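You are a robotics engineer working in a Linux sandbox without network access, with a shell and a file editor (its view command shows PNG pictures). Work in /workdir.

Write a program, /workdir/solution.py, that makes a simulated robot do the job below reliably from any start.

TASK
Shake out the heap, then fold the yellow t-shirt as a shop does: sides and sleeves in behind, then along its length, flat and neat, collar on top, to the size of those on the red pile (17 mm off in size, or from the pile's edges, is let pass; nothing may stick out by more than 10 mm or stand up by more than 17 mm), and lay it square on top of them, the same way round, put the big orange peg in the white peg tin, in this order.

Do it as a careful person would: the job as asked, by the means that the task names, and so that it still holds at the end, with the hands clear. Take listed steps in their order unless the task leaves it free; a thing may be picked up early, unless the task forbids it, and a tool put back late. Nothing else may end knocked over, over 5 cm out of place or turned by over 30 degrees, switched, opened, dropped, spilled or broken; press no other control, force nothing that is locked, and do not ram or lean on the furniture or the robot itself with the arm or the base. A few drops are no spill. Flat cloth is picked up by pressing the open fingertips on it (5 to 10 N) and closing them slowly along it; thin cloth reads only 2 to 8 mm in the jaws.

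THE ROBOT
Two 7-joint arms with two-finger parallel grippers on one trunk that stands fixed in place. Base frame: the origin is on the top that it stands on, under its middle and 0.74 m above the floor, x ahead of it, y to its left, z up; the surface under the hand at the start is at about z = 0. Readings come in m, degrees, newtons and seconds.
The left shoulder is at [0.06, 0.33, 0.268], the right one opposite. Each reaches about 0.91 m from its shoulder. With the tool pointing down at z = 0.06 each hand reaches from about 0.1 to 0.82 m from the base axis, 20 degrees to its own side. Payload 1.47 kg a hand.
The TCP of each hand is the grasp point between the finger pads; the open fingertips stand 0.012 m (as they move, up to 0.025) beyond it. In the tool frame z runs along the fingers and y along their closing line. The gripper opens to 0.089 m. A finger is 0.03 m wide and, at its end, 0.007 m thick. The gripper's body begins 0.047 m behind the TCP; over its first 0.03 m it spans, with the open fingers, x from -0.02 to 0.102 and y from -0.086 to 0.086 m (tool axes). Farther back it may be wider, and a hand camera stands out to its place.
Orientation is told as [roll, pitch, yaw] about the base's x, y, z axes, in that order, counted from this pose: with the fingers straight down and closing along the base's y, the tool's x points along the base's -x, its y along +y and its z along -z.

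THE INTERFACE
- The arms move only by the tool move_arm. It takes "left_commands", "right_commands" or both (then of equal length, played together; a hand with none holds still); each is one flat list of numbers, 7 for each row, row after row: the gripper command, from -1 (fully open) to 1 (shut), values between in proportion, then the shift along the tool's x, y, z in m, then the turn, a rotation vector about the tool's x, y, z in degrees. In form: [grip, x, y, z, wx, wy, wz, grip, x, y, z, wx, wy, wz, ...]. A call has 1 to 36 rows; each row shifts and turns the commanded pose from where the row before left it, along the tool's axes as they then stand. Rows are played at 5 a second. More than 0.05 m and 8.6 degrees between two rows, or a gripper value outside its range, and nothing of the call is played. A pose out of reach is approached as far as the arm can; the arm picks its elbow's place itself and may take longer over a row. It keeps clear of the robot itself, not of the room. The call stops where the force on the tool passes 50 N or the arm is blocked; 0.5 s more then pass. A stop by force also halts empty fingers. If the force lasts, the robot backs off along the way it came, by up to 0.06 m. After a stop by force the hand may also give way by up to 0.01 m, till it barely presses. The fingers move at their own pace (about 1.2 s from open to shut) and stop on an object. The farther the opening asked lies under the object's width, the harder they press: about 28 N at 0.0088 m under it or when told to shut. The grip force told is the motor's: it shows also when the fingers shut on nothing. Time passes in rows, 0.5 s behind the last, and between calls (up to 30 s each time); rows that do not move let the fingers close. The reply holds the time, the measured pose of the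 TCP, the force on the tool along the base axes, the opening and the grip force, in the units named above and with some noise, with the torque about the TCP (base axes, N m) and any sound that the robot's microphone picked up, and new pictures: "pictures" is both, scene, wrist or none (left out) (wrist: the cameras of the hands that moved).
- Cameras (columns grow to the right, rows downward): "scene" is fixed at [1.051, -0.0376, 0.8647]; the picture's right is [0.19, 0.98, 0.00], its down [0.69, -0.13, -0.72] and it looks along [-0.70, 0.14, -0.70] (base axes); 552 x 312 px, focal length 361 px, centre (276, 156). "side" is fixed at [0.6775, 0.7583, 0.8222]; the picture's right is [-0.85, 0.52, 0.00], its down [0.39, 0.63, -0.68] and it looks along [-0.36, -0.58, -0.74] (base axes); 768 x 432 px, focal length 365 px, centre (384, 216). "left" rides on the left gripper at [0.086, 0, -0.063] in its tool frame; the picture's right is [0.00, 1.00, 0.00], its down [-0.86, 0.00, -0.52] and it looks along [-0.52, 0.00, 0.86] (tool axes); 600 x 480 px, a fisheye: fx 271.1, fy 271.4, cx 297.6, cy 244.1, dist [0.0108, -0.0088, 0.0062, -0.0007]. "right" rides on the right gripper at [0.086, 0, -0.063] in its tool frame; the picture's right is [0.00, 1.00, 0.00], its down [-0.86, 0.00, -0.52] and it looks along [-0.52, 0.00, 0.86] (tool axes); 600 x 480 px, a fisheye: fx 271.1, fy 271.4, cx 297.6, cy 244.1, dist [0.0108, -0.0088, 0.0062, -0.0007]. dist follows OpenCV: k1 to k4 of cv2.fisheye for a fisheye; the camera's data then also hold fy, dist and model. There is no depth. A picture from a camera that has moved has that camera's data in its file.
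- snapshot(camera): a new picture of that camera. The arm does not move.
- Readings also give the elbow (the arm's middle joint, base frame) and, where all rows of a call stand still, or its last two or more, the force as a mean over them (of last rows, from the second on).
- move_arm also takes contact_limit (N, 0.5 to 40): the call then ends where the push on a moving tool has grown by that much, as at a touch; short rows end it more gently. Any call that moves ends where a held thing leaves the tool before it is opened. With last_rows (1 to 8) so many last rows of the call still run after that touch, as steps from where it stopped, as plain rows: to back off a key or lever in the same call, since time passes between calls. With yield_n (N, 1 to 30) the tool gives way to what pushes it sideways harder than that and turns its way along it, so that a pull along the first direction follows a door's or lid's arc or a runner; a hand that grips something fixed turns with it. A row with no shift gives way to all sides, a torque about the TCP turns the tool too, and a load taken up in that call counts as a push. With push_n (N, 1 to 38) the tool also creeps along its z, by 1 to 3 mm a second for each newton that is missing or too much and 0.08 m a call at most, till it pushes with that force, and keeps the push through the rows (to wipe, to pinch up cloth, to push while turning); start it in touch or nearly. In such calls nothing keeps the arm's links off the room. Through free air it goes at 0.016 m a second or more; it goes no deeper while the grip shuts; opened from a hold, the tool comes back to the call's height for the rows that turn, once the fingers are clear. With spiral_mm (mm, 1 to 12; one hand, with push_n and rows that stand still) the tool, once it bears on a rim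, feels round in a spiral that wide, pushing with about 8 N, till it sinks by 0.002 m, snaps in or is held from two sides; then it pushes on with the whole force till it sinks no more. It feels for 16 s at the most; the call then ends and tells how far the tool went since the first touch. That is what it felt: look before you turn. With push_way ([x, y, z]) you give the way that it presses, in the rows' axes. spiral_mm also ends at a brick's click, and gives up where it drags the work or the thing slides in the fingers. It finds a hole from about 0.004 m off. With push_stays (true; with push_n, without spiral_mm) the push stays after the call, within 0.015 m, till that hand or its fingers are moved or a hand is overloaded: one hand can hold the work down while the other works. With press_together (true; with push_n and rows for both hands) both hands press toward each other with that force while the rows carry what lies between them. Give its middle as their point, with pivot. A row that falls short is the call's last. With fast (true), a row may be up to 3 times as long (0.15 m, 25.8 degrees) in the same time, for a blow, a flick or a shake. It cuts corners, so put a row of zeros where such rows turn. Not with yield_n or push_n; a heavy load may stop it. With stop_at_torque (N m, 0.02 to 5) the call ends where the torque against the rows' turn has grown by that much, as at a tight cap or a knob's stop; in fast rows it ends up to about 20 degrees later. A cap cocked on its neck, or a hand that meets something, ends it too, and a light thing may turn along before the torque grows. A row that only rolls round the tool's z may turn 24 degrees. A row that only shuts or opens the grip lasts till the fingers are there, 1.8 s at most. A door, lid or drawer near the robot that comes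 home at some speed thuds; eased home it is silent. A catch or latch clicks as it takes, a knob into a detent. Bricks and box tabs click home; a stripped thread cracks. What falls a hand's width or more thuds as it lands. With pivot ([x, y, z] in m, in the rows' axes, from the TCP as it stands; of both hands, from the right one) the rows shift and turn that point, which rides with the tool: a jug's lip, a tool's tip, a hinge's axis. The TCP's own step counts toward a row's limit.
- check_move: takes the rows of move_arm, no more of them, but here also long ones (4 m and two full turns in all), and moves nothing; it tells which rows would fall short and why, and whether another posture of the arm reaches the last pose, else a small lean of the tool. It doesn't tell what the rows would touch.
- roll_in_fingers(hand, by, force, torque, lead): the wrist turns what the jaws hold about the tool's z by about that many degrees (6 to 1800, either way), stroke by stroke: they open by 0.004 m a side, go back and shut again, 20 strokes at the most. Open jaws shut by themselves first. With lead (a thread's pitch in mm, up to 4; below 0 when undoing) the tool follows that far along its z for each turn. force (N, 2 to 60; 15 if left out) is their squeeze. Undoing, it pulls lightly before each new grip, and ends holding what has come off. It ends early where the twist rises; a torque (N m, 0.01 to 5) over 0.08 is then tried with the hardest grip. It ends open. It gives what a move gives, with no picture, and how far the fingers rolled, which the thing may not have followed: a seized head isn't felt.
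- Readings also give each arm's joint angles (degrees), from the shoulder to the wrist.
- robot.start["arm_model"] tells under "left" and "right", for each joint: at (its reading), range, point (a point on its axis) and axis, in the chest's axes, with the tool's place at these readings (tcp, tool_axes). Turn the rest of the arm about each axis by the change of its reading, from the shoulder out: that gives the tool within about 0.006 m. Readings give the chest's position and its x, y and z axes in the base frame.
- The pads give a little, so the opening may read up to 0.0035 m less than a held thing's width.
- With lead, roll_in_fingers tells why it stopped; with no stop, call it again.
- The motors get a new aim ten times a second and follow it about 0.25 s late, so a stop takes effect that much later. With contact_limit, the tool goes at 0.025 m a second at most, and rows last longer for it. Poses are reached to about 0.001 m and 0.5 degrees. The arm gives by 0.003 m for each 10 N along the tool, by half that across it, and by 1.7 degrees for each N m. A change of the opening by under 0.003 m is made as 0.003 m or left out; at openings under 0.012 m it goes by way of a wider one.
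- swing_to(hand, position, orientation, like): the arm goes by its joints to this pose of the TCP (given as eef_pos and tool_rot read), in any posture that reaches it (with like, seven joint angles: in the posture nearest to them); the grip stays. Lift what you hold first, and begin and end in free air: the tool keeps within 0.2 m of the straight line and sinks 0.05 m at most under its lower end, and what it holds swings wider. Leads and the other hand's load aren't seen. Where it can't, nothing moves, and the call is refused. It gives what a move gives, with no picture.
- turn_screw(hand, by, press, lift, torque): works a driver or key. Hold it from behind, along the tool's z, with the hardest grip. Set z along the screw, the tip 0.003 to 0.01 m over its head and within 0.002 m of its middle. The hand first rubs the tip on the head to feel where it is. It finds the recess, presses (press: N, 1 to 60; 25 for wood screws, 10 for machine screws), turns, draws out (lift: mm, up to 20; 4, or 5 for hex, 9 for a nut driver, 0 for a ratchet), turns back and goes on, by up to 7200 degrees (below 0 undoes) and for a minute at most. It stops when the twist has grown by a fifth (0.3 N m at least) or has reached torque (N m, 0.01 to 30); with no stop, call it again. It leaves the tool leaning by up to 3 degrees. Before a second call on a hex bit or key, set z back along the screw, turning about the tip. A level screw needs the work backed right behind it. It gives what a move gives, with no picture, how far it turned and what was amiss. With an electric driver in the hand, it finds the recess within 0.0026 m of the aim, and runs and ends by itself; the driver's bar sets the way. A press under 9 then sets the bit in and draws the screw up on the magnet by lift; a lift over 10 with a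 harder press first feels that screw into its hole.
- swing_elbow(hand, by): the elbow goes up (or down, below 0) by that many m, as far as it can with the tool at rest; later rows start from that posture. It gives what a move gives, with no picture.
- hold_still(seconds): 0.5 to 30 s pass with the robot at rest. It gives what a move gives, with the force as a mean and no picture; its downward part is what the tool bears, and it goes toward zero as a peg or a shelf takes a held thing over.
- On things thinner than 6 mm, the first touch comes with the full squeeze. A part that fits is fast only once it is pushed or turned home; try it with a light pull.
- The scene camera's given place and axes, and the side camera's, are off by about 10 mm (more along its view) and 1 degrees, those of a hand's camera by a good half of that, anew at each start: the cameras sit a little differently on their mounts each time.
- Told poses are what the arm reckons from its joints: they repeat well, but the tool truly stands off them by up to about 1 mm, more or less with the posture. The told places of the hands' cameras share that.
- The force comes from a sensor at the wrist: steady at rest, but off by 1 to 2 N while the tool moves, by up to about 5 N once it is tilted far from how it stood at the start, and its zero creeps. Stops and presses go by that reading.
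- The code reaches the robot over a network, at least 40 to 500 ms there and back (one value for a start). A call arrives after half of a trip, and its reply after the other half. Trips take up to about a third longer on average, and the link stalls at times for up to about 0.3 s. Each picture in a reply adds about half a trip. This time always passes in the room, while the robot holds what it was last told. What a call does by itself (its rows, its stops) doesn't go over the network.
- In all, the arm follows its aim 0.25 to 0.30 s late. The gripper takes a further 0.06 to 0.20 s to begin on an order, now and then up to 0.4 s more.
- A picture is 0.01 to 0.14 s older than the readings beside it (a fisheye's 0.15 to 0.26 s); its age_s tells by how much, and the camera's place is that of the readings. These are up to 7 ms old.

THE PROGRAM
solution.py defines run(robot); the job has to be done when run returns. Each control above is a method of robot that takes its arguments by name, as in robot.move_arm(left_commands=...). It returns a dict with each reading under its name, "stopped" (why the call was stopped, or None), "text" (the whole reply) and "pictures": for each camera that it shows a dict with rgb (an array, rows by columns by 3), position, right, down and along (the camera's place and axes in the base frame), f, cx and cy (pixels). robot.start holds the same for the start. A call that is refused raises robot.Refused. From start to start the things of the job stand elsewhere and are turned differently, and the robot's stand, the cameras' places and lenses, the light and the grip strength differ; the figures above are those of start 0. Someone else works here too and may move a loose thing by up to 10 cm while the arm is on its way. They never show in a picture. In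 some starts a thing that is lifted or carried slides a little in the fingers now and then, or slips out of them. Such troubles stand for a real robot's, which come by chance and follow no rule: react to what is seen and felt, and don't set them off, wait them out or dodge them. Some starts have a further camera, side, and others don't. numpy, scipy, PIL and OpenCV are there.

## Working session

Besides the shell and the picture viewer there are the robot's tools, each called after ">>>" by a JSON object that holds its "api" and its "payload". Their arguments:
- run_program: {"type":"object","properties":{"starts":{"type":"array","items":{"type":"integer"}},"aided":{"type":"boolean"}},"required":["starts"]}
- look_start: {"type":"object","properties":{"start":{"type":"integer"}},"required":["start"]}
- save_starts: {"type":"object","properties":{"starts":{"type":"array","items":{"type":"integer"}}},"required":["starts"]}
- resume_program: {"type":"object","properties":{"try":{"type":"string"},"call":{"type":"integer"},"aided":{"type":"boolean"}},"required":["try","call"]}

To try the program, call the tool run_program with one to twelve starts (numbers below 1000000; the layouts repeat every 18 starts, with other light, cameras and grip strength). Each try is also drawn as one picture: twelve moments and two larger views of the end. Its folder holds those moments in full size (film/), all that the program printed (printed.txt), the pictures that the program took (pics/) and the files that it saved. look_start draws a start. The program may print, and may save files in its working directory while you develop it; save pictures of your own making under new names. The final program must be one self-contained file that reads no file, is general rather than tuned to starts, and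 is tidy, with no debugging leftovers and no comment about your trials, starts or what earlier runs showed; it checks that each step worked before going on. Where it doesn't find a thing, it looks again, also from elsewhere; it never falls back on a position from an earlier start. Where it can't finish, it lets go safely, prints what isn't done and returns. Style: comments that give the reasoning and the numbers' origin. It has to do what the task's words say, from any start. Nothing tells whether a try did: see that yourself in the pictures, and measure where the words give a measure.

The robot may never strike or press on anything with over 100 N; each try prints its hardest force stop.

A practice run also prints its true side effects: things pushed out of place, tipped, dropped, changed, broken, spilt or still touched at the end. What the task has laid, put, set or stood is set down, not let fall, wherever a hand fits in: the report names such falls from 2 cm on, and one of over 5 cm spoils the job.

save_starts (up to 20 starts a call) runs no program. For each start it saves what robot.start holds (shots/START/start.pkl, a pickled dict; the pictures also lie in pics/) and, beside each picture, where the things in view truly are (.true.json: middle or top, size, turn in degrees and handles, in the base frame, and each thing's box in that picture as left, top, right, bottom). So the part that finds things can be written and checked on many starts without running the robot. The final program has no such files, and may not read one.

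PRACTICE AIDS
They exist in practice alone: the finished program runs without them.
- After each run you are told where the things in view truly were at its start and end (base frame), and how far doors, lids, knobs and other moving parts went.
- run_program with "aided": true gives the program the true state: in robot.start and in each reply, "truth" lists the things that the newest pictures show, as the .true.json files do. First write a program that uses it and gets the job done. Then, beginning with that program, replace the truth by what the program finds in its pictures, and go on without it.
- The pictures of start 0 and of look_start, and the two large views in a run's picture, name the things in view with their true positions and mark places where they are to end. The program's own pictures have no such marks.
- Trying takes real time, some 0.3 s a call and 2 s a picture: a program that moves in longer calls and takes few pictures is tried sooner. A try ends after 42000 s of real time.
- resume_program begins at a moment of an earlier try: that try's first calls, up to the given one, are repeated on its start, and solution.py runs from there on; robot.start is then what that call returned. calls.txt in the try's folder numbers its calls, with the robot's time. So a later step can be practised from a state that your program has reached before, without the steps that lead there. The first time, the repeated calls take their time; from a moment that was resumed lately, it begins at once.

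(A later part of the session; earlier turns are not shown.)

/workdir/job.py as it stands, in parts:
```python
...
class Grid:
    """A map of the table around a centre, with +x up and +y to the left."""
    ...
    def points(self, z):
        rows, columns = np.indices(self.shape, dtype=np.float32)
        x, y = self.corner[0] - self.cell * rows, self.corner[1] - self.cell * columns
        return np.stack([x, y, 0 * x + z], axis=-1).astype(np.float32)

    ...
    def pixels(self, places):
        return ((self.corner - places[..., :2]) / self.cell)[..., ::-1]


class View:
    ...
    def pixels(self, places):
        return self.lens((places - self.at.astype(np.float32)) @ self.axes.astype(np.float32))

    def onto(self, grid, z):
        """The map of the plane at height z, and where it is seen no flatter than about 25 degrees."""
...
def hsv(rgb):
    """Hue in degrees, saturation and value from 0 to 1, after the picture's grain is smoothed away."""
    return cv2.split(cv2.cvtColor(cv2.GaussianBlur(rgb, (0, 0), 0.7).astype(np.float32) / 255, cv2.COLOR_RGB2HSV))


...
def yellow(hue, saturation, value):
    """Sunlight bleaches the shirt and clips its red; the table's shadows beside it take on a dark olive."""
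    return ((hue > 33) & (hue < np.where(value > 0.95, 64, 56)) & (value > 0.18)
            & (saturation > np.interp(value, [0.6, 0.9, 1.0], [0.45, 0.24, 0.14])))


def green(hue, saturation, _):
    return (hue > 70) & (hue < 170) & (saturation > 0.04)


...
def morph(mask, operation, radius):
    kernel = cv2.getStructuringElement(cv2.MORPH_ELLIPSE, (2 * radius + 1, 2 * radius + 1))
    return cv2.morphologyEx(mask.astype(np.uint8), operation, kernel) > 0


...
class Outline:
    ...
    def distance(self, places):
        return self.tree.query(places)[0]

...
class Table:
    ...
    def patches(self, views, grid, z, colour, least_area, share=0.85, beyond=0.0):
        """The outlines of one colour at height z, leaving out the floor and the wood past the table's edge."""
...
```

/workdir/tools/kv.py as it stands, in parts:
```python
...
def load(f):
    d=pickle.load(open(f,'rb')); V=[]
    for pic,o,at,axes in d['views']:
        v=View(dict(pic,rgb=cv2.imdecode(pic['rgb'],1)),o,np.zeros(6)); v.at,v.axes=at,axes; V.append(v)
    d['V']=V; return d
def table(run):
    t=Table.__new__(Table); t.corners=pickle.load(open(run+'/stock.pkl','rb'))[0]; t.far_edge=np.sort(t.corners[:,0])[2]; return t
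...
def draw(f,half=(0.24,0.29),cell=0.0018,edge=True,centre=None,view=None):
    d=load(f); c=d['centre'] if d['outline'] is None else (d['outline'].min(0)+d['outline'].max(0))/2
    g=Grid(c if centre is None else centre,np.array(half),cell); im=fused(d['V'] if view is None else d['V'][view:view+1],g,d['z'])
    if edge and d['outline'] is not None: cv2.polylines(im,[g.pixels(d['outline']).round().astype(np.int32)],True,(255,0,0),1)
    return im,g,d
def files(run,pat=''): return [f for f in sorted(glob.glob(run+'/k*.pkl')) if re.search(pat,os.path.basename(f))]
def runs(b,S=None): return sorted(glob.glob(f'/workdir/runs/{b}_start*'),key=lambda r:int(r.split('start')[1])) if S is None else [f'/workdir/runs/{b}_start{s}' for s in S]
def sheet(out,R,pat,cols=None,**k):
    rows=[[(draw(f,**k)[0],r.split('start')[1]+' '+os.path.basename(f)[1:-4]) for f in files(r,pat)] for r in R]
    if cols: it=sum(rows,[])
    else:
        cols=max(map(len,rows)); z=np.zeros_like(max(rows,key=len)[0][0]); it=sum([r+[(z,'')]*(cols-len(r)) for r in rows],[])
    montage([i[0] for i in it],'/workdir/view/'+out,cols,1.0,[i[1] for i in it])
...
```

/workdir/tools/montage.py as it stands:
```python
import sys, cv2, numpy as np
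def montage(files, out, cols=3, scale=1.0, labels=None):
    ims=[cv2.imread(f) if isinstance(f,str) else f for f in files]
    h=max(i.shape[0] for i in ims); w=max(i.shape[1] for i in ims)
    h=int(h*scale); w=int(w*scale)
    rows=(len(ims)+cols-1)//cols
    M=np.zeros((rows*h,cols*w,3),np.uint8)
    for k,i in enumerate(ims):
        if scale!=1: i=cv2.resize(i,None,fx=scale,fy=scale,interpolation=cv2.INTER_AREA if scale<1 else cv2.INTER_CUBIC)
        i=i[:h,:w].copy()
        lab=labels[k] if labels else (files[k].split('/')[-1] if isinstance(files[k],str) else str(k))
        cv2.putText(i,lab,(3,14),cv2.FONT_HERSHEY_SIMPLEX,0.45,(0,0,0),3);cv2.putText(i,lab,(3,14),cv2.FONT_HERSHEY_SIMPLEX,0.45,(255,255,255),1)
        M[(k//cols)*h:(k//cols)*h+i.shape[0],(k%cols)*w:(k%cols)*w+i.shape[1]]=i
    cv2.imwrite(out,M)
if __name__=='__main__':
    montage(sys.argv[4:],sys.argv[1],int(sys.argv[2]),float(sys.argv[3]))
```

View /workdir/view/a.png

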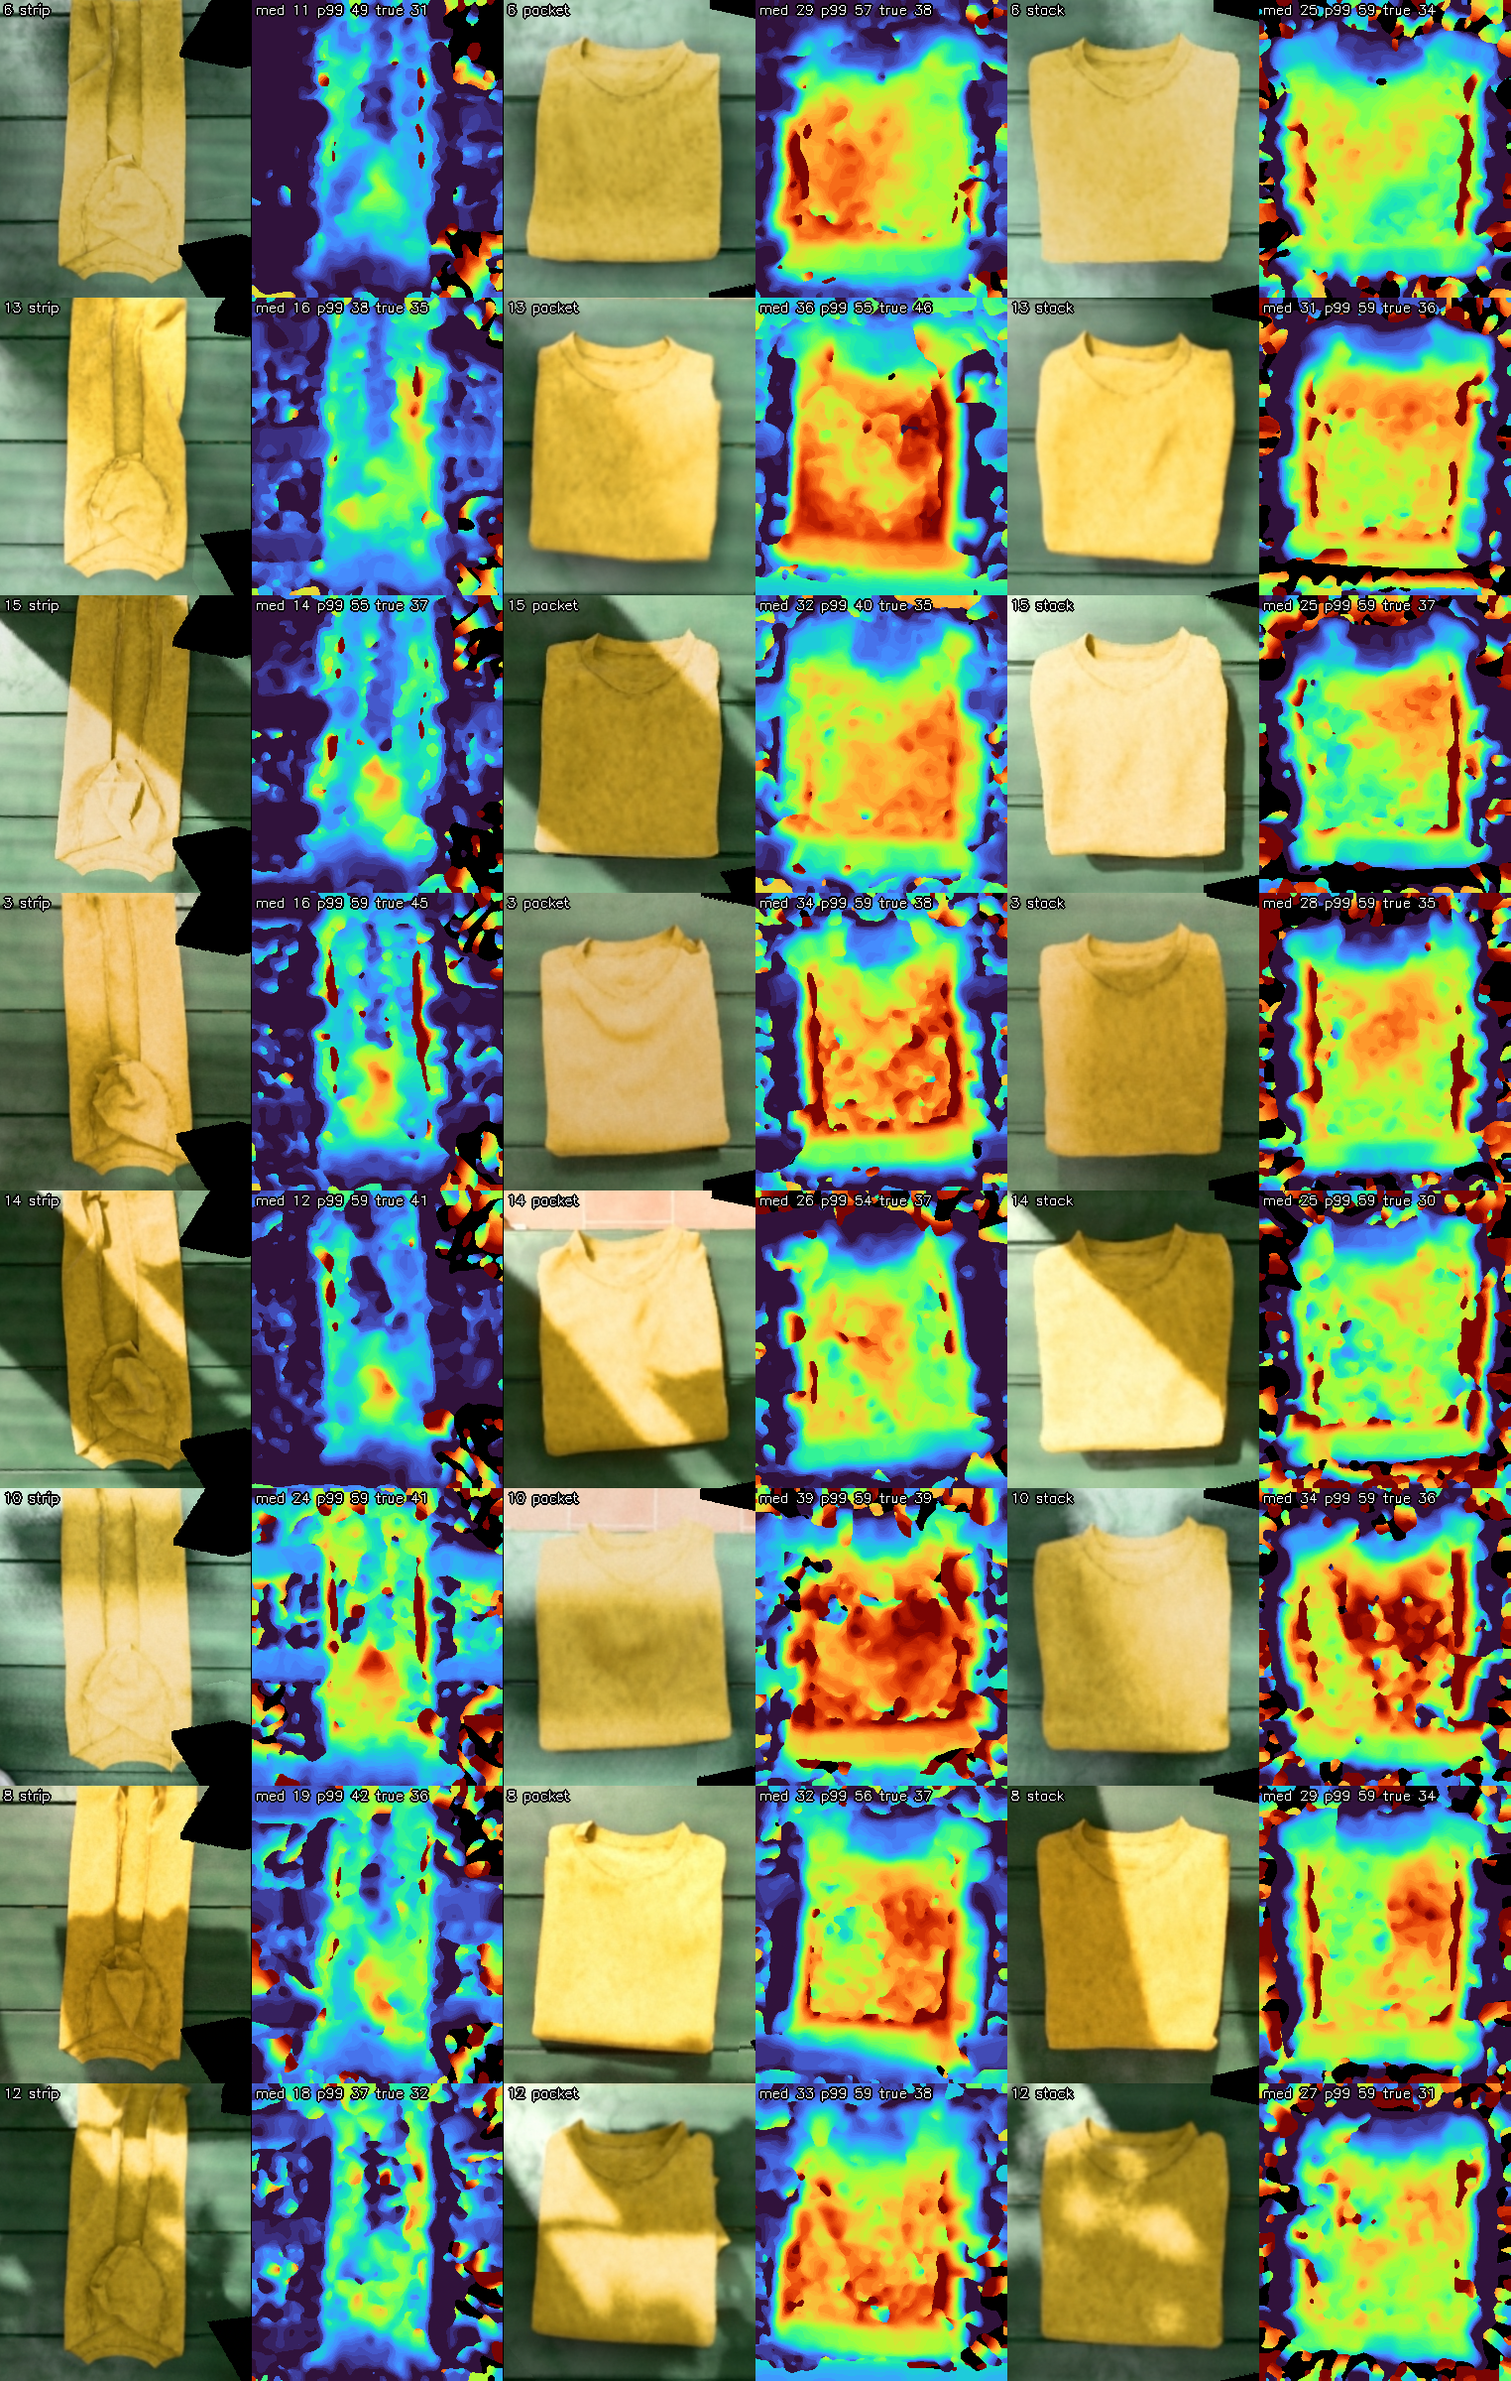

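```bash
cd /workdir && grep -A150 "^#103 move_" runs/022_start17/log.txt | grep -v "Y corners\|      R \|stops so far\|^  *File\|^    [a-z~^]\|Traceback\|During\|^$" | cut -c1-200 | head -70; cd tools; python3 -c "
from kv import *
sheet('a.png',runs('022',[17]),'clear_pile',cols=6,half=(.2,.2),cell=.0013)
"; cp ../view/a.png ../view/b.png; python3 -c "
from kv import *
R=runs('022',[1,3,6,8,10,12,13,14,15])
sheet('a.png',R,'^k0[3-9]_spread',cell=.0026)
"
```

```text
#103 move_ lg/let_go t=252.5 (+1.1) real 25 
      l [0.296 0.434 0.15 ] yaw 91 lean [15.  0.] F [0.2, 0.3, 0.4] o 0.0348 q [142, 59, -171, 172, 19, 55, 49]
      r [0.301 0.307 0.15 ] yaw -89 lean [15.  0.] F [-0.2, 0.6, 0.4] o 0.0348 q [-80, -49, 137, 68, 19, 67, 152]
#104 move_ alone/part t=253.7 (+1.2) real 4 
      l [0.297 0.47  0.18 ] yaw 91 lean [0. 0.] F [0.4, 0.0, 0.8] o 0.0348 q [128, 42, -162, 154, 14, 66, 48]
      r [0.301 0.271 0.181] yaw -89 lean [ 0. -0.] F [-1.0, -0.2, 0.5] o 0.0348 q [-89, -43, 141, 66, 26, 79, 145]
#105 move_ views_of/alone t=257.5 (+3.8) real 10 
      r [ 0.361 -0.299  0.259] yaw -90 lean [0. 0.] F [-0.8, -0.1, -0.1] o 0.0885 q [-107, 57, 136, 136, -36, 92, 134]
#106 move_ search/views_of t=259.2 (+1.7) real 8 
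      l [0.354 0.351 0.259] yaw 90 lean [-0. 22.] F [0.1, 0.6, 1.0] o 0.0885 q [131, 55, -134, 140, 15, 78, 71]
#107 move_ search/views_of t=260.8 (+1.6) real 6 
      l [0.384 0.281 0.22 ] yaw 90 lean [-0. 30.] F [0.1, 0.8, 0.7] o 0.0885 q [128, 55, -116, 135, 18, 76, 84]
#108 swing views_of/raise_elbow t=262.3 (+1.5) real 4 
      l [0.384 0.282 0.22 ] yaw 90 lean [-0. 30.] F [0.1, 0.5, 1.0] o 0.0885 q [165, 24, -141, 136, -13, 74, 114]
      > left hand out of reach, approached as far as the arm can: row 1
#109 swing views_of/raise_elbow t=263.9 (+1.6) real 5 
      r [ 0.361 -0.299  0.26 ] yaw -90 lean [0. 0.] F [-0.6, 0.1, 0.3] o 0.0885 q [-156, 36, 166, 139, -8, 77, 104]
      > right hand out of reach, approached as far as the arm can: row 1
   KEEP 16 ['clear_pile'] (array([0.376, 0.374]), np.float64(0.044))
#110 move_ clear_pile/take t=265.7 (+1.8) real 5 
      l [0.417 0.295 0.197] yaw 41 lean [-0. 21.] F [0.3, 0.3, 0.4] o 0.036 q [150, 23, -136, 136, -5, 65, 55]
#111 move_ clear_pile/take t=267.5 (+1.8) real 5 
      l [0.449 0.307 0.175] yaw -8 lean [-0. 12.] F [0.5, 0.2, 0.8] o 0.036 q [148, 15, -140, 135, -2, 59, 0]
#112 move_ clear_pile/take t=269.4 (+1.9) real 5 
      l [0.483 0.32  0.152] yaw -57 lean [-0.  3.] F [0.2, 0.5, 1.2] o 0.036 q [146, 6, -144, 131, 1, 54, -55]
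#113 move_ clear_pile/take t=271.1 (+1.7) real 27 
      l [0.493 0.324 0.045] yaw -73 lean [-0.  0.] F [0.6, 0.9, 1.5] o 0.036 q [142, -11, -141, 136, -12, 36, -63]
#114 move_ clear_pile/take t=272.7 (+1.6) real 47 
      l [0.48  0.32  0.051] yaw -73 lean [0. 1.] F [0.1, 0.5, 0.4] o 0.0 q [140, -7, -139, 139, -9, 36, -65]
#115 move_ clear_pile/take t=274.5 (+1.8) real 30 
      l [0.487 0.32  0.046] yaw -73 lean [ 0. -0.] F [-0.3, 1.2, 5.7] o 0.036 q [141, -10, -140, 137, -10, 36, -65]
#116 move_ clear_pile/take t=276.1 (+1.6) real 50 
      l [0.471 0.316 0.05 ] yaw -73 lean [ 0. -0.] F [0.4, 0.3, 0.5] o 0.0 q [139, -6, -138, 140, -6, 35, -67]
Trying again, since the left hand holds nothing.
SAY SETBACK <lambda> the left hand holds nothing
<run_path>.Setback: a hand fell short of its place
                         ~~~~~~~~~~~~~~~^^^^^^
           ~~~~~~~~~~~~~~~^^
<run_path>.Setback: the left hand holds nothing
#117 move_ lg/let_go t=278.1 (+2.0) real 55 
      l [0.472 0.316 0.056] yaw -73 lean [-0.  0.] F [0.7, 0.6, 0.7] o 0.0348 q [139, -5, -138, 140, -6, 37, -67]
      r [ 0.36  -0.299  0.265] yaw -90 lean [0. 0.] F [-0.8, 0.0, 0.2] o 0.0885 q [-155, 37, 165, 138, -9, 78, 105]
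#118 move_ lg/let_go t=279.1 (+1.0) real 28 
      l [0.471 0.316 0.15 ] yaw -73 lean [ 0. -0.] F [0.3, 0.5, 0.2] o 0.0348 q [141, 10, -140, 134, 8, 53, -78]
      r [ 0.36  -0.299  0.265] yaw -90 lean [0. 0.] F [-0.7, 0.0, 0.0] o 0.0885 q [-152, 37, 163, 138, -10, 78, 106]
#119 move_ search/views_of t=284.1 (+5.0) real 30 
      l [0.377 0.354 0.261] yaw 90 lean [-0. 22.] F [0.2, 0.5, 0.9] o 0.0885 q [117, 61, -128, 136, 24, 80, 62]
#120 move_ search/views_of t=285.5 (+1.4) real 5 
      l [0.407 0.283 0.22 ] yaw 90 lean [-0. 30.] F [-0.5, 0.5, 0.9] o 0.0885 q [116, 66, -112, 131, 29, 80, 73]
#121 swing views_of/raise_elbow t=287.2 (+1.7) real 3 
      l [0.407 0.283 0.22 ] yaw 90 lean [ 0. 30.] F [0.5, 0.5, 1.1] o 0.0885 q [158, 21, -136, 132, -15, 73, 114]
      > left hand out of reach, approached as far as the arm can: row 1
#122 swing views_of/raise_elbow t=288.2 (+1.0) real 2 
      r [ 0.36  -0.299  0.265] yaw -90 lean [0. 0.] F [-0.4, 0.2, 0.2] o 0.0885 q [-165, 36, 173, 138, -4, 77, 100]
      > right hand out of reach, approached as far as the arm can: row 1
   KEEP 17 ['clear_pile'] (array([0.374, 0.372]), np.float64(0.0437))
#123 move_ clear_pile/take t=290.1 (+1.9) real 4 
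      l [0.431 0.295 0.197] yaw 40 lean [ 0. 21.] F [0.0, 0.4, 0.6] o 0.0363 q [148, 20, -134, 134, -7, 65, 54]
#124 move_ clear_pile/take t=291.9 (+1.8) real 5 
      l [0.454 0.308 0.175] yaw -10 lean [-0. 12.] F [-0.1, 0.4, 1.2] o 0.0363 q [146, 14, -139, 134, -3, 59, -2]
#125 move_ clear_pile/take t=293.7 (+1.8) real 5 
      l [0.478 0.32  0.152] yaw -61 lean [0. 3.] F [0.8, 0.1, 0.7] o 0.0363 q [145, 8, -143, 133, 2, 54, -60]
#126 move_ clear_pile/take t=295.5 (+1.8) real 20 
      l [0.487 0.324 0.046] yaw -77 lean [-0. -0.] F [-0.7, 0.6, 6.2] o 0.0369 q [141, -10, -141, 137, -10, 36, -69]
#127 move_ clear_pile/take t=297.1 (+1.6) real 40 
      l [0.471 0.322 0.05 ] yaw -77 lean [-0. -0.] F [0.2, 0.6, 0.6] o 0.0 q [139, -6, -138, 140, -7, 36, -71]
#128 move_ clear_pile/take t=298.9 (+1.8) real 45 
      l [0.479 0.322 0.047] yaw -78 lean [-0.  0.] F [-1.0, 0.8, 6.9] o 0.0363 q [140, -8, -139, 139, -9, 36, -70]
#129 move_ clear_pile/take t=300.4 (+1.5) real 69 
      l [0.463 0.318 0.051] yaw -78 lean [-0.  0.] F [0.4, 0.2, 0.6] o 0.0 q [138, -4, -137, 142, -5, 35, -72]
```

View /workdir/view/b.png

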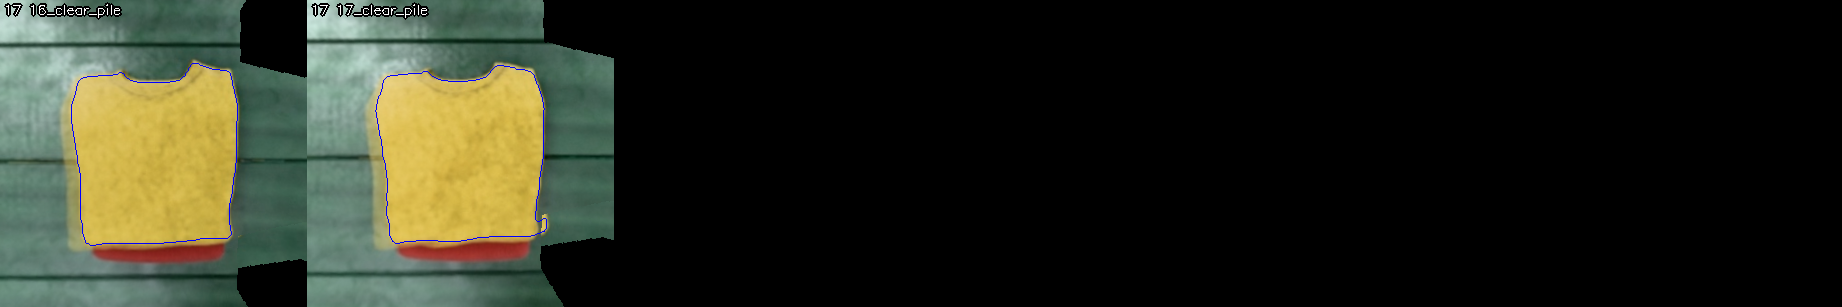

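View /workdir/view/a.png

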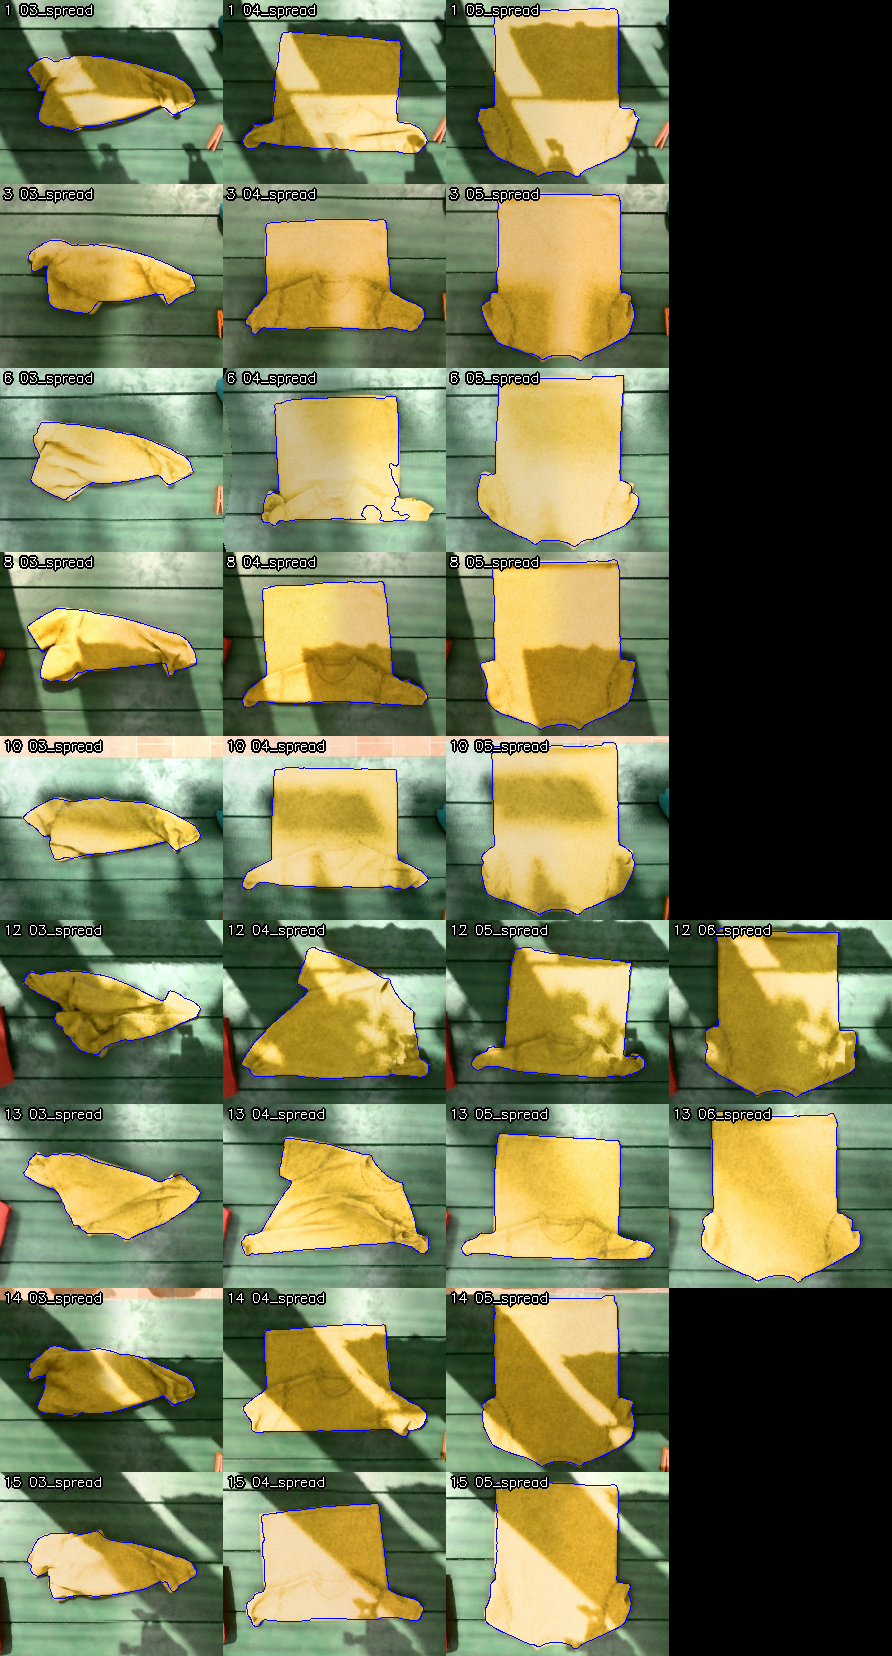

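```bash
cd /workdir/tools && cat > bleach.py <<'EOF'
from kv import *
res=[]
for b in ('013','014','016','017','018','019','020','022'):
  for r in runs(b):
    for f in files(r,'spread|find_flat|free_sl|fold_s|fold_len|_carry|_stack'):
        if '_st_' in f: continue
        try: d=load(f)
        except Exception: continue
        g=Grid(d['centre'],np.array([.3,.34]),.003); n=0
        for v in d['V']:
            rgb,seen=v.onto(g,d['z']); h,s,val=hsv(rgb); n+=((val>.97)&(s<.16)&seen).sum()
        res.append((n,f))
res.sort(reverse=True); pickle.dump(res,open('/workdir/view/bleach.pkl','wb'))
print(len(res)); seen=set(); top=[]
for n,f in res:
    k=os.path.dirname(f).split('start')[1]
    if sum(t[0]==k for t in top)<2: top.append((k,n,f))
for t in top[:16]: print(t)
pickle.dump(top,open('/workdir/view/bleach_top.pkl','wb'))
EOF
time python3 bleach.py
```

```text
419
('14', np.int64(4598), '/workdir/runs/022_start14/k17_carry.pkl')
('15', np.int64(4379), '/workdir/runs/022_start15/k16_carry.pkl')
('0', np.int64(3832), '/workdir/runs/022_start0/k04_spread.pkl')
('12', np.int64(3426), '/workdir/runs/022_start12/k07_find_flat.pkl')
('0', np.int64(3266), '/workdir/runs/022_start0/k07_spread.pkl')
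('15', np.int64(3063), '/workdir/runs/022_start15/k05_spread.pkl')
('10', np.int64(2914), '/workdir/runs/020_start10/k06_free_sleeves.pkl')
('12', np.int64(2908), '/workdir/runs/022_start12/k03_spread.pkl')
('11', np.int64(2814), '/workdir/runs/022_start11/k06_spread.pkl')
('9', np.int64(2766), '/workdir/runs/020_start9/k07_free_sleeves.pkl')
('11', np.int64(2644), '/workdir/runs/022_start11/k10_find_flat.pkl')
('10', np.int64(2635), '/workdir/runs/022_start10/k08_fold_side.pkl')
('6', np.int64(2617), '/workdir/runs/022_start6/k06_find_flat.pkl')
('16', np.int64(2306), '/workdir/runs/020_start16/k06_spread.pkl')
('9', np.int64(2296), '/workdir/runs/020_start9/k05_spread.pkl')
('16', np.int64(2169), '/workdir/runs/020_start16/k05_spread.pkl')
real	0m4.073s
user	0m4.015s
sys	0m0.387s
```

```bash
cd /workdir/tools && cat > bleach2.py <<'EOF'
from kv import *
top=pickle.load(open('/workdir/view/bleach_top.pkl','rb'))
F=['/workdir/runs/022_start6/k04_spread.pkl']+[t[2] for t in top[:4]]+[t[2] for t in top[4:12:3]]
ims=[];L=[]
for f in F:
    d=load(f); g=Grid(d['centre'],np.array([.24,.3]),.0015)
    for v in d['V']:
        rgb,seen=v.onto(g,d['z']); h,s,val=hsv(rgb)
        a=rgb[...,::-1].copy(); m=yellow(h,s,val)
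        c=np.zeros_like(a); c[m]=(0,200,255); c[green(h,s,val)]=(0,120,0); c[(rgb[...,0]>=250)&~m]=(0,0,255); c[~seen]//=3
        ims+=[a,c]; L+=[f.split('start')[1][:-4],'']
montage(ims,'/workdir/view/a.png',4,1.0,L)
d=load(F[0]); g=Grid(d['centre'],np.array([.24,.3]),.0015)
for v in d['V']:
    rgb,seen=v.onto(g,d['z']); h,s,val=hsv(rgb); m=(rgb[...,0]>=250)&~yellow(h,s,val)&seen
    if m.any(): print(m.sum(),np.percentile(rgb[m],[5,25,50,75,95],axis=0), np.percentile(h[m],[5,25,50,75,95]))
EOF
python3 bleach2.py
```

```text
134 [[251.   189.3  136.  ]
 [254.   198.   152.25]
 [255.   200.   160.  ]
 [255.   201.   164.  ]
 [255.   205.   168.  ]] [22.113 24.125 25.844 27.692 28.703]
```

View /workdir/view/a.png

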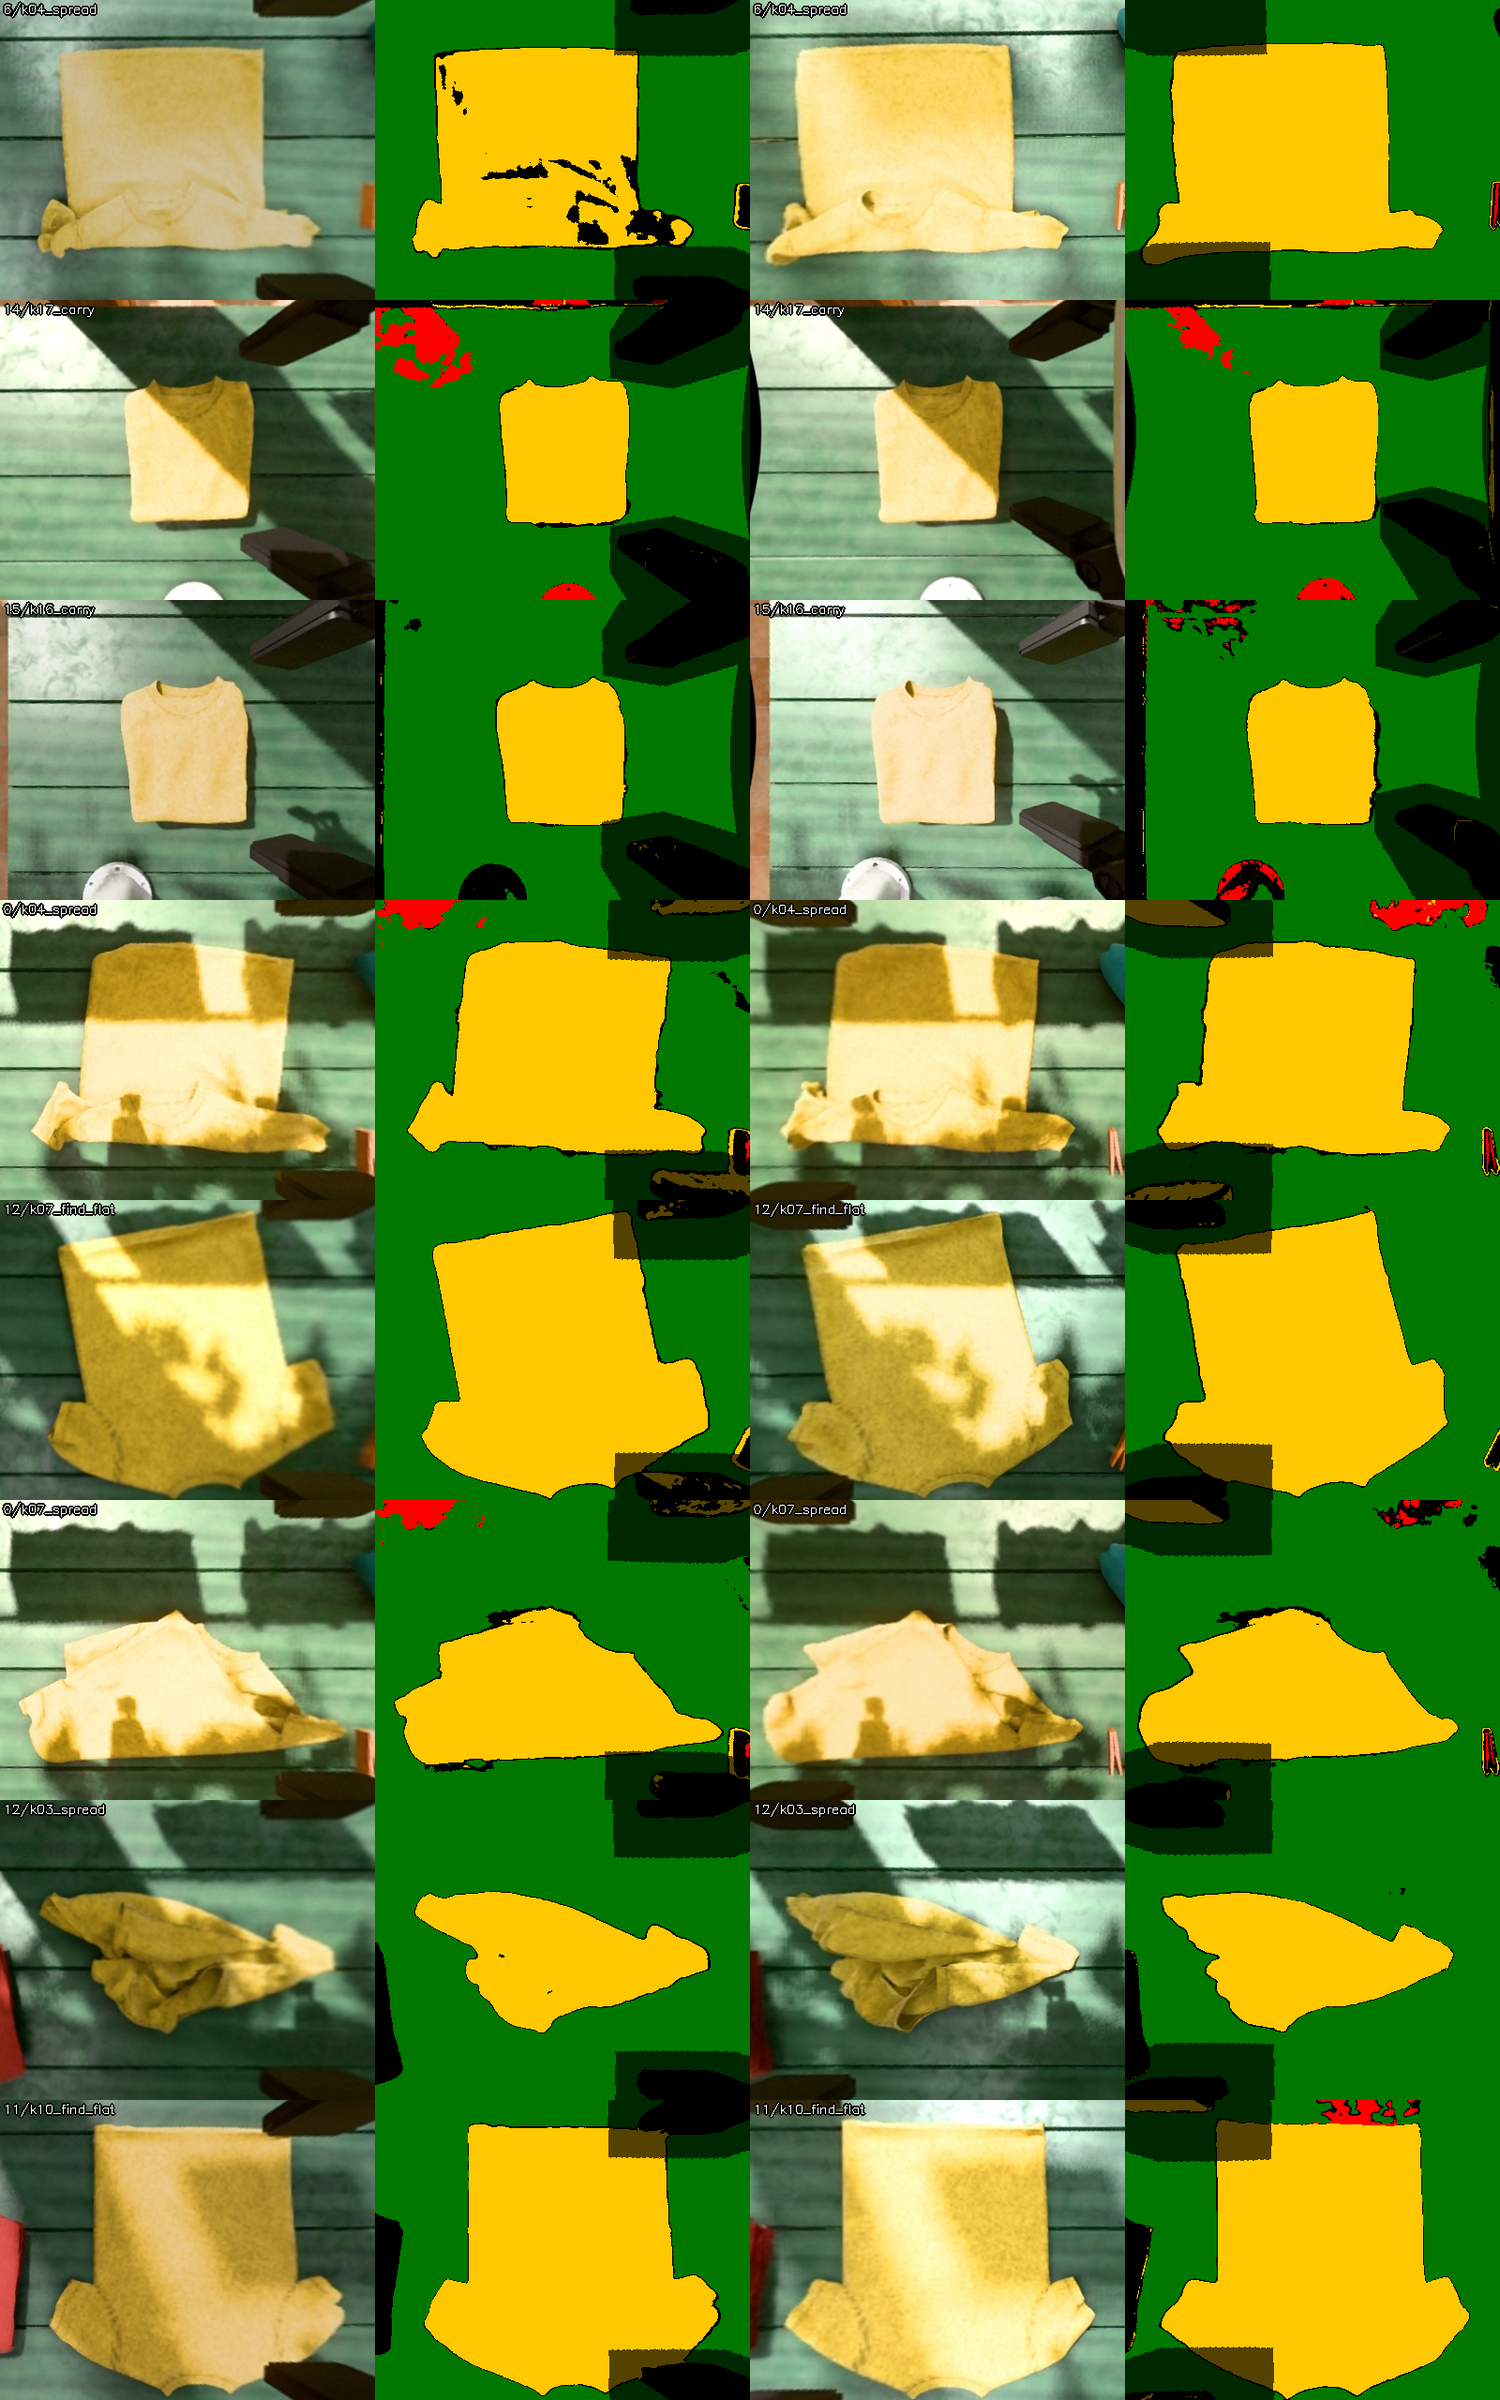

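```bash
cd /workdir/tools && cat > bleach3.py <<'EOF'
from kv import *
res=pickle.load(open('/workdir/view/bleach.pkl','rb'))
HI=np.zeros((50,50)); HO=np.zeros((50,50)); HI2=np.zeros((60,50)); HO2=np.zeros((60,50))
for n,f in res:
    d=load(f)
    if d['outline'] is None or len(d['V'])!=2 or d['z']>0.02 or 'k02' in f: continue
    g=Grid(d['centre'],np.array([.3,.3]),.002); P=g.points(0)
    m=np.zeros(g.shape,np.uint8); cv2.fillPoly(m,[g.pixels(d['outline']).round().astype(np.int32)],1)
    ok=P[...,0]<table(os.path.dirname(f)).far_edge-.015
    if '022_start6/k04' in f: m=morph(m,cv2.MORPH_CLOSE,25)
    ins=morph(m,cv2.MORPH_ERODE,3); out=morph(m,cv2.MORPH_DILATE,18)&~morph(m,cv2.MORPH_DILATE,7)&ok
    for v in d['V']:
        rgb,seen=v.onto(g,d['z']); h,s,val=hsv(rgb); k=(h>33)&(h<56)&seen
        HI+=np.histogram2d(val[k&ins],s[k&ins],50,[[0,1.001],[0,1]])[0]; HO+=np.histogram2d(val[k&out],s[k&out],50,[[0,1.001],[0,1]])[0]
        k=seen&(val>.6)
        HI2+=np.histogram2d(h[k&ins],s[k&ins],[60,50],[[20,140],[0,1]])[0]; HO2+=np.histogram2d(h[k&out],s[k&out],[60,50],[[20,140],[0,1]])[0]
for name,H in (('shirt',HI),('around',HO)):
    print(name,'value rows, saturation cols .02 each, log10')
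    for i in range(49,6,-2): print('%.2f'%(i/50),''.join(' ' if x<1 else str(int(np.log10(x))) for x in H[i]+H[i-1]))
for name,H in (('shirt',HI2),('around',HO2)):
    print(name,'hue rows (value>.6)')
    for i in range(4,36,1): print('%4d'%(20+2*i),''.join(' ' if x<1 else str(int(np.log10(x))) for x in H[i]))
EOF
python3 bleach3.py
```

```text
shirt value rows, saturation cols .02 each, log10
0.98          1344555555555555555555555444432221       
0.94            1344544444444444444444454444332210     
0.90            02344444444455444444444444444322210    
0.86              3444444444444444444444445544332111   
0.82              23333344444444444444444455544332111  
0.78              011222333333333334444444555544332210 
0.74                 000000111222233344444455554432221 
0.70                 00 0000111112223334444555554432211
0.66                  000000000011222333444455554433211
0.62                    0000000001122233334445554443221
0.58                       0000010111222333444554443321
0.54                    0  0000000001112223333444443332
0.50                       00 0000100011122233334444332
0.46                       00  000011011111122233333332
0.42                     0 0 0  00010000011112222333333
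0.38                        0  0 0  0000000011122223333
0.34                        00    00 0  001001111122232
0.30                         0       0     011111112222
0.26                               0    000000011111222
0.22                                    000 00001011111
0.18                                         0    01111
0.14                                            00 0000
around value rows, saturation cols .02 each, log10
0.98 1121 11   111222222222221111111111110             
0.94   21  1  11112121111111222112111111110            
0.90   01101000001111111111111111111111111110          
0.86     1110 0001111111111111111111111111111          
0.82     0 010 0012211111112122111111111111211         
0.78     10 000001111111112212121211111111111110       
0.74      0   00 00111111111221122111111111122110      
0.70           0 001111111212221111111211121211101     
0.66             00011111121222212122221111111111000   
0.62             0001111112222112222211111111111110    
0.58              00111111112212222211111111111110000  
0.54              00001111111112212112111111111110 00  
0.50           000000000111111112211221111111111110000 
0.46          0 00000000101111111111111111111111000000 
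0.42           0  0000000001111111111221111111111100000
0.38              0000000000111111111111111111110101110
0.34             0 000000 00111111111111111111111111111
0.30       0         0000001011111111111111111111110111
0.26        0     0000001011110111111111111111111111110
0.22             0 000000001111111111111111111111111111
0.18              0000 00100000111111111111111111111111
0.14                  000000000000000000110111111111110
shirt hue rows (value>.6)
  28                                                   
  30             1110                                  
  32            123322100                              
  34            12444333223322100                      
  36            0234444444444444433221110100           
  38            234445544455555544444433333222222222211
  40           0234444444444444444444444444544444333221
  42           1334455444444444444444445555555554443220
  44           023444444444444444444555555555555543320 
  46           13444444444444444444445555555554433210  
  48           23334443444334444333344443444433221     
  50          123344333333333433333333321101000        
  52          12234333333333343333322210               
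  54           123333333333333332221                   
  56          00223233223333332210                     
  58        0  02233322333332200                       
  60           0022221121111                           
  62            0 010                                  
  64                                                   
  66                                                   
  68                                                   
  70                                                   
  72                                                   
  74                                                   
  76                                                   
  78                                                   
  80                                                   
  82                                                   
  84                                                   
  86                                                   
  88                                                   
  90                                                   
around hue rows (value>.6)
  28 0                 0 0000000011111111111110111     
  30                  0   0 00010100010000001100       
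  32             1  0 00 0 000011111000011000 0        
  34 0          011 0000 000000010000000000            
  36   0        1100100000010000000011000  00          
  38 0 00      0100111111111111111111110100 000        
  40   0       00001111111111111111111112212111100     
  42   11      1001221112111122122222222222221111100   
  44 0 00      0 0112112212222222222222222222211100    
  46 1011     0001111121222222222222222211111110       
  48  0111   0000111122222222222222111111110000        
  50  0111 0  01011111112222222211111100               
  52  1 12010 00111111112222211111100                  
  54   21112100111111111212111110000                   
  56    12221 01111111111111110000                     
  58 2222222101111111211111110 0                       
  60       21001111111111110000                        
  62    2322201111111111111000                         
  64   1122221111111111111000                          
  66  10232331111111111111000                          
  68  1122333211111111111100                           
  70  11123332111111111110                             
  72 1112233332111122111000                            
  74 1111233332111112111000                            
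  76  1112333322111121110                              
  78  11123333321111211100                             
  80 12212333332111122110                              
  82  1121333333211122110                              
  84 11222333333211222100                              
  86  2221233333322222100                              
  88   12223333332222210                               
  90 1122223433333222210                               
```

```bash
cd /workdir/tools && cat > bleach4.py <<'EOF'
from kv import *
res=pickle.load(open('/workdir/view/bleach.pkl','rb'))
def y2(hue,saturation,value):
    return ((hue > 32) & (hue < np.where(value > 0.95, 64, 58)) & (value > 0.18)
            & (saturation > np.interp(value, [0.45, 0.8, 1.0], [0.45, 0.17, 0.12])))
out=[]; ims=[];L=[]
for n,f in res:
    d=load(f); t=table(os.path.dirname(f)); g=Grid(d['centre'],np.array([.36,.42]),.0015)
    a,b=[t.patches(d['V'],g,d['z'],c,.008,beyond=-.004) for c in (yellow,y2)]
    if not a or not b: continue
    a,b=a[0],b[0]; h=max(a.distance(b.points).max(),b.distance(a.points).max()); out.append((h,b.distance(a.points).mean()))
    if h>.005:
        im,g,_=draw(f,edge=False,cell=.0022)
        for o,c in ((b,(0,0,255)),(a,(255,0,0))): cv2.polylines(im,[g.pixels(o.points).round().astype(np.int32)],True,c,1)
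        ims.append(im); L.append(f.split('runs/')[1][:-4].replace('start','')+' %.0f'%(h*1e3))
print(np.percentile(out,[50,90,99],axis=0),len(ims)); montage(ims[:35],'/workdir/view/a.png',7,1.0,L[:35])
EOF
python3 bleach4.py
```

```text
[[0.002 0.001]
 [0.004 0.001]
 [0.021 0.001]] 27
```

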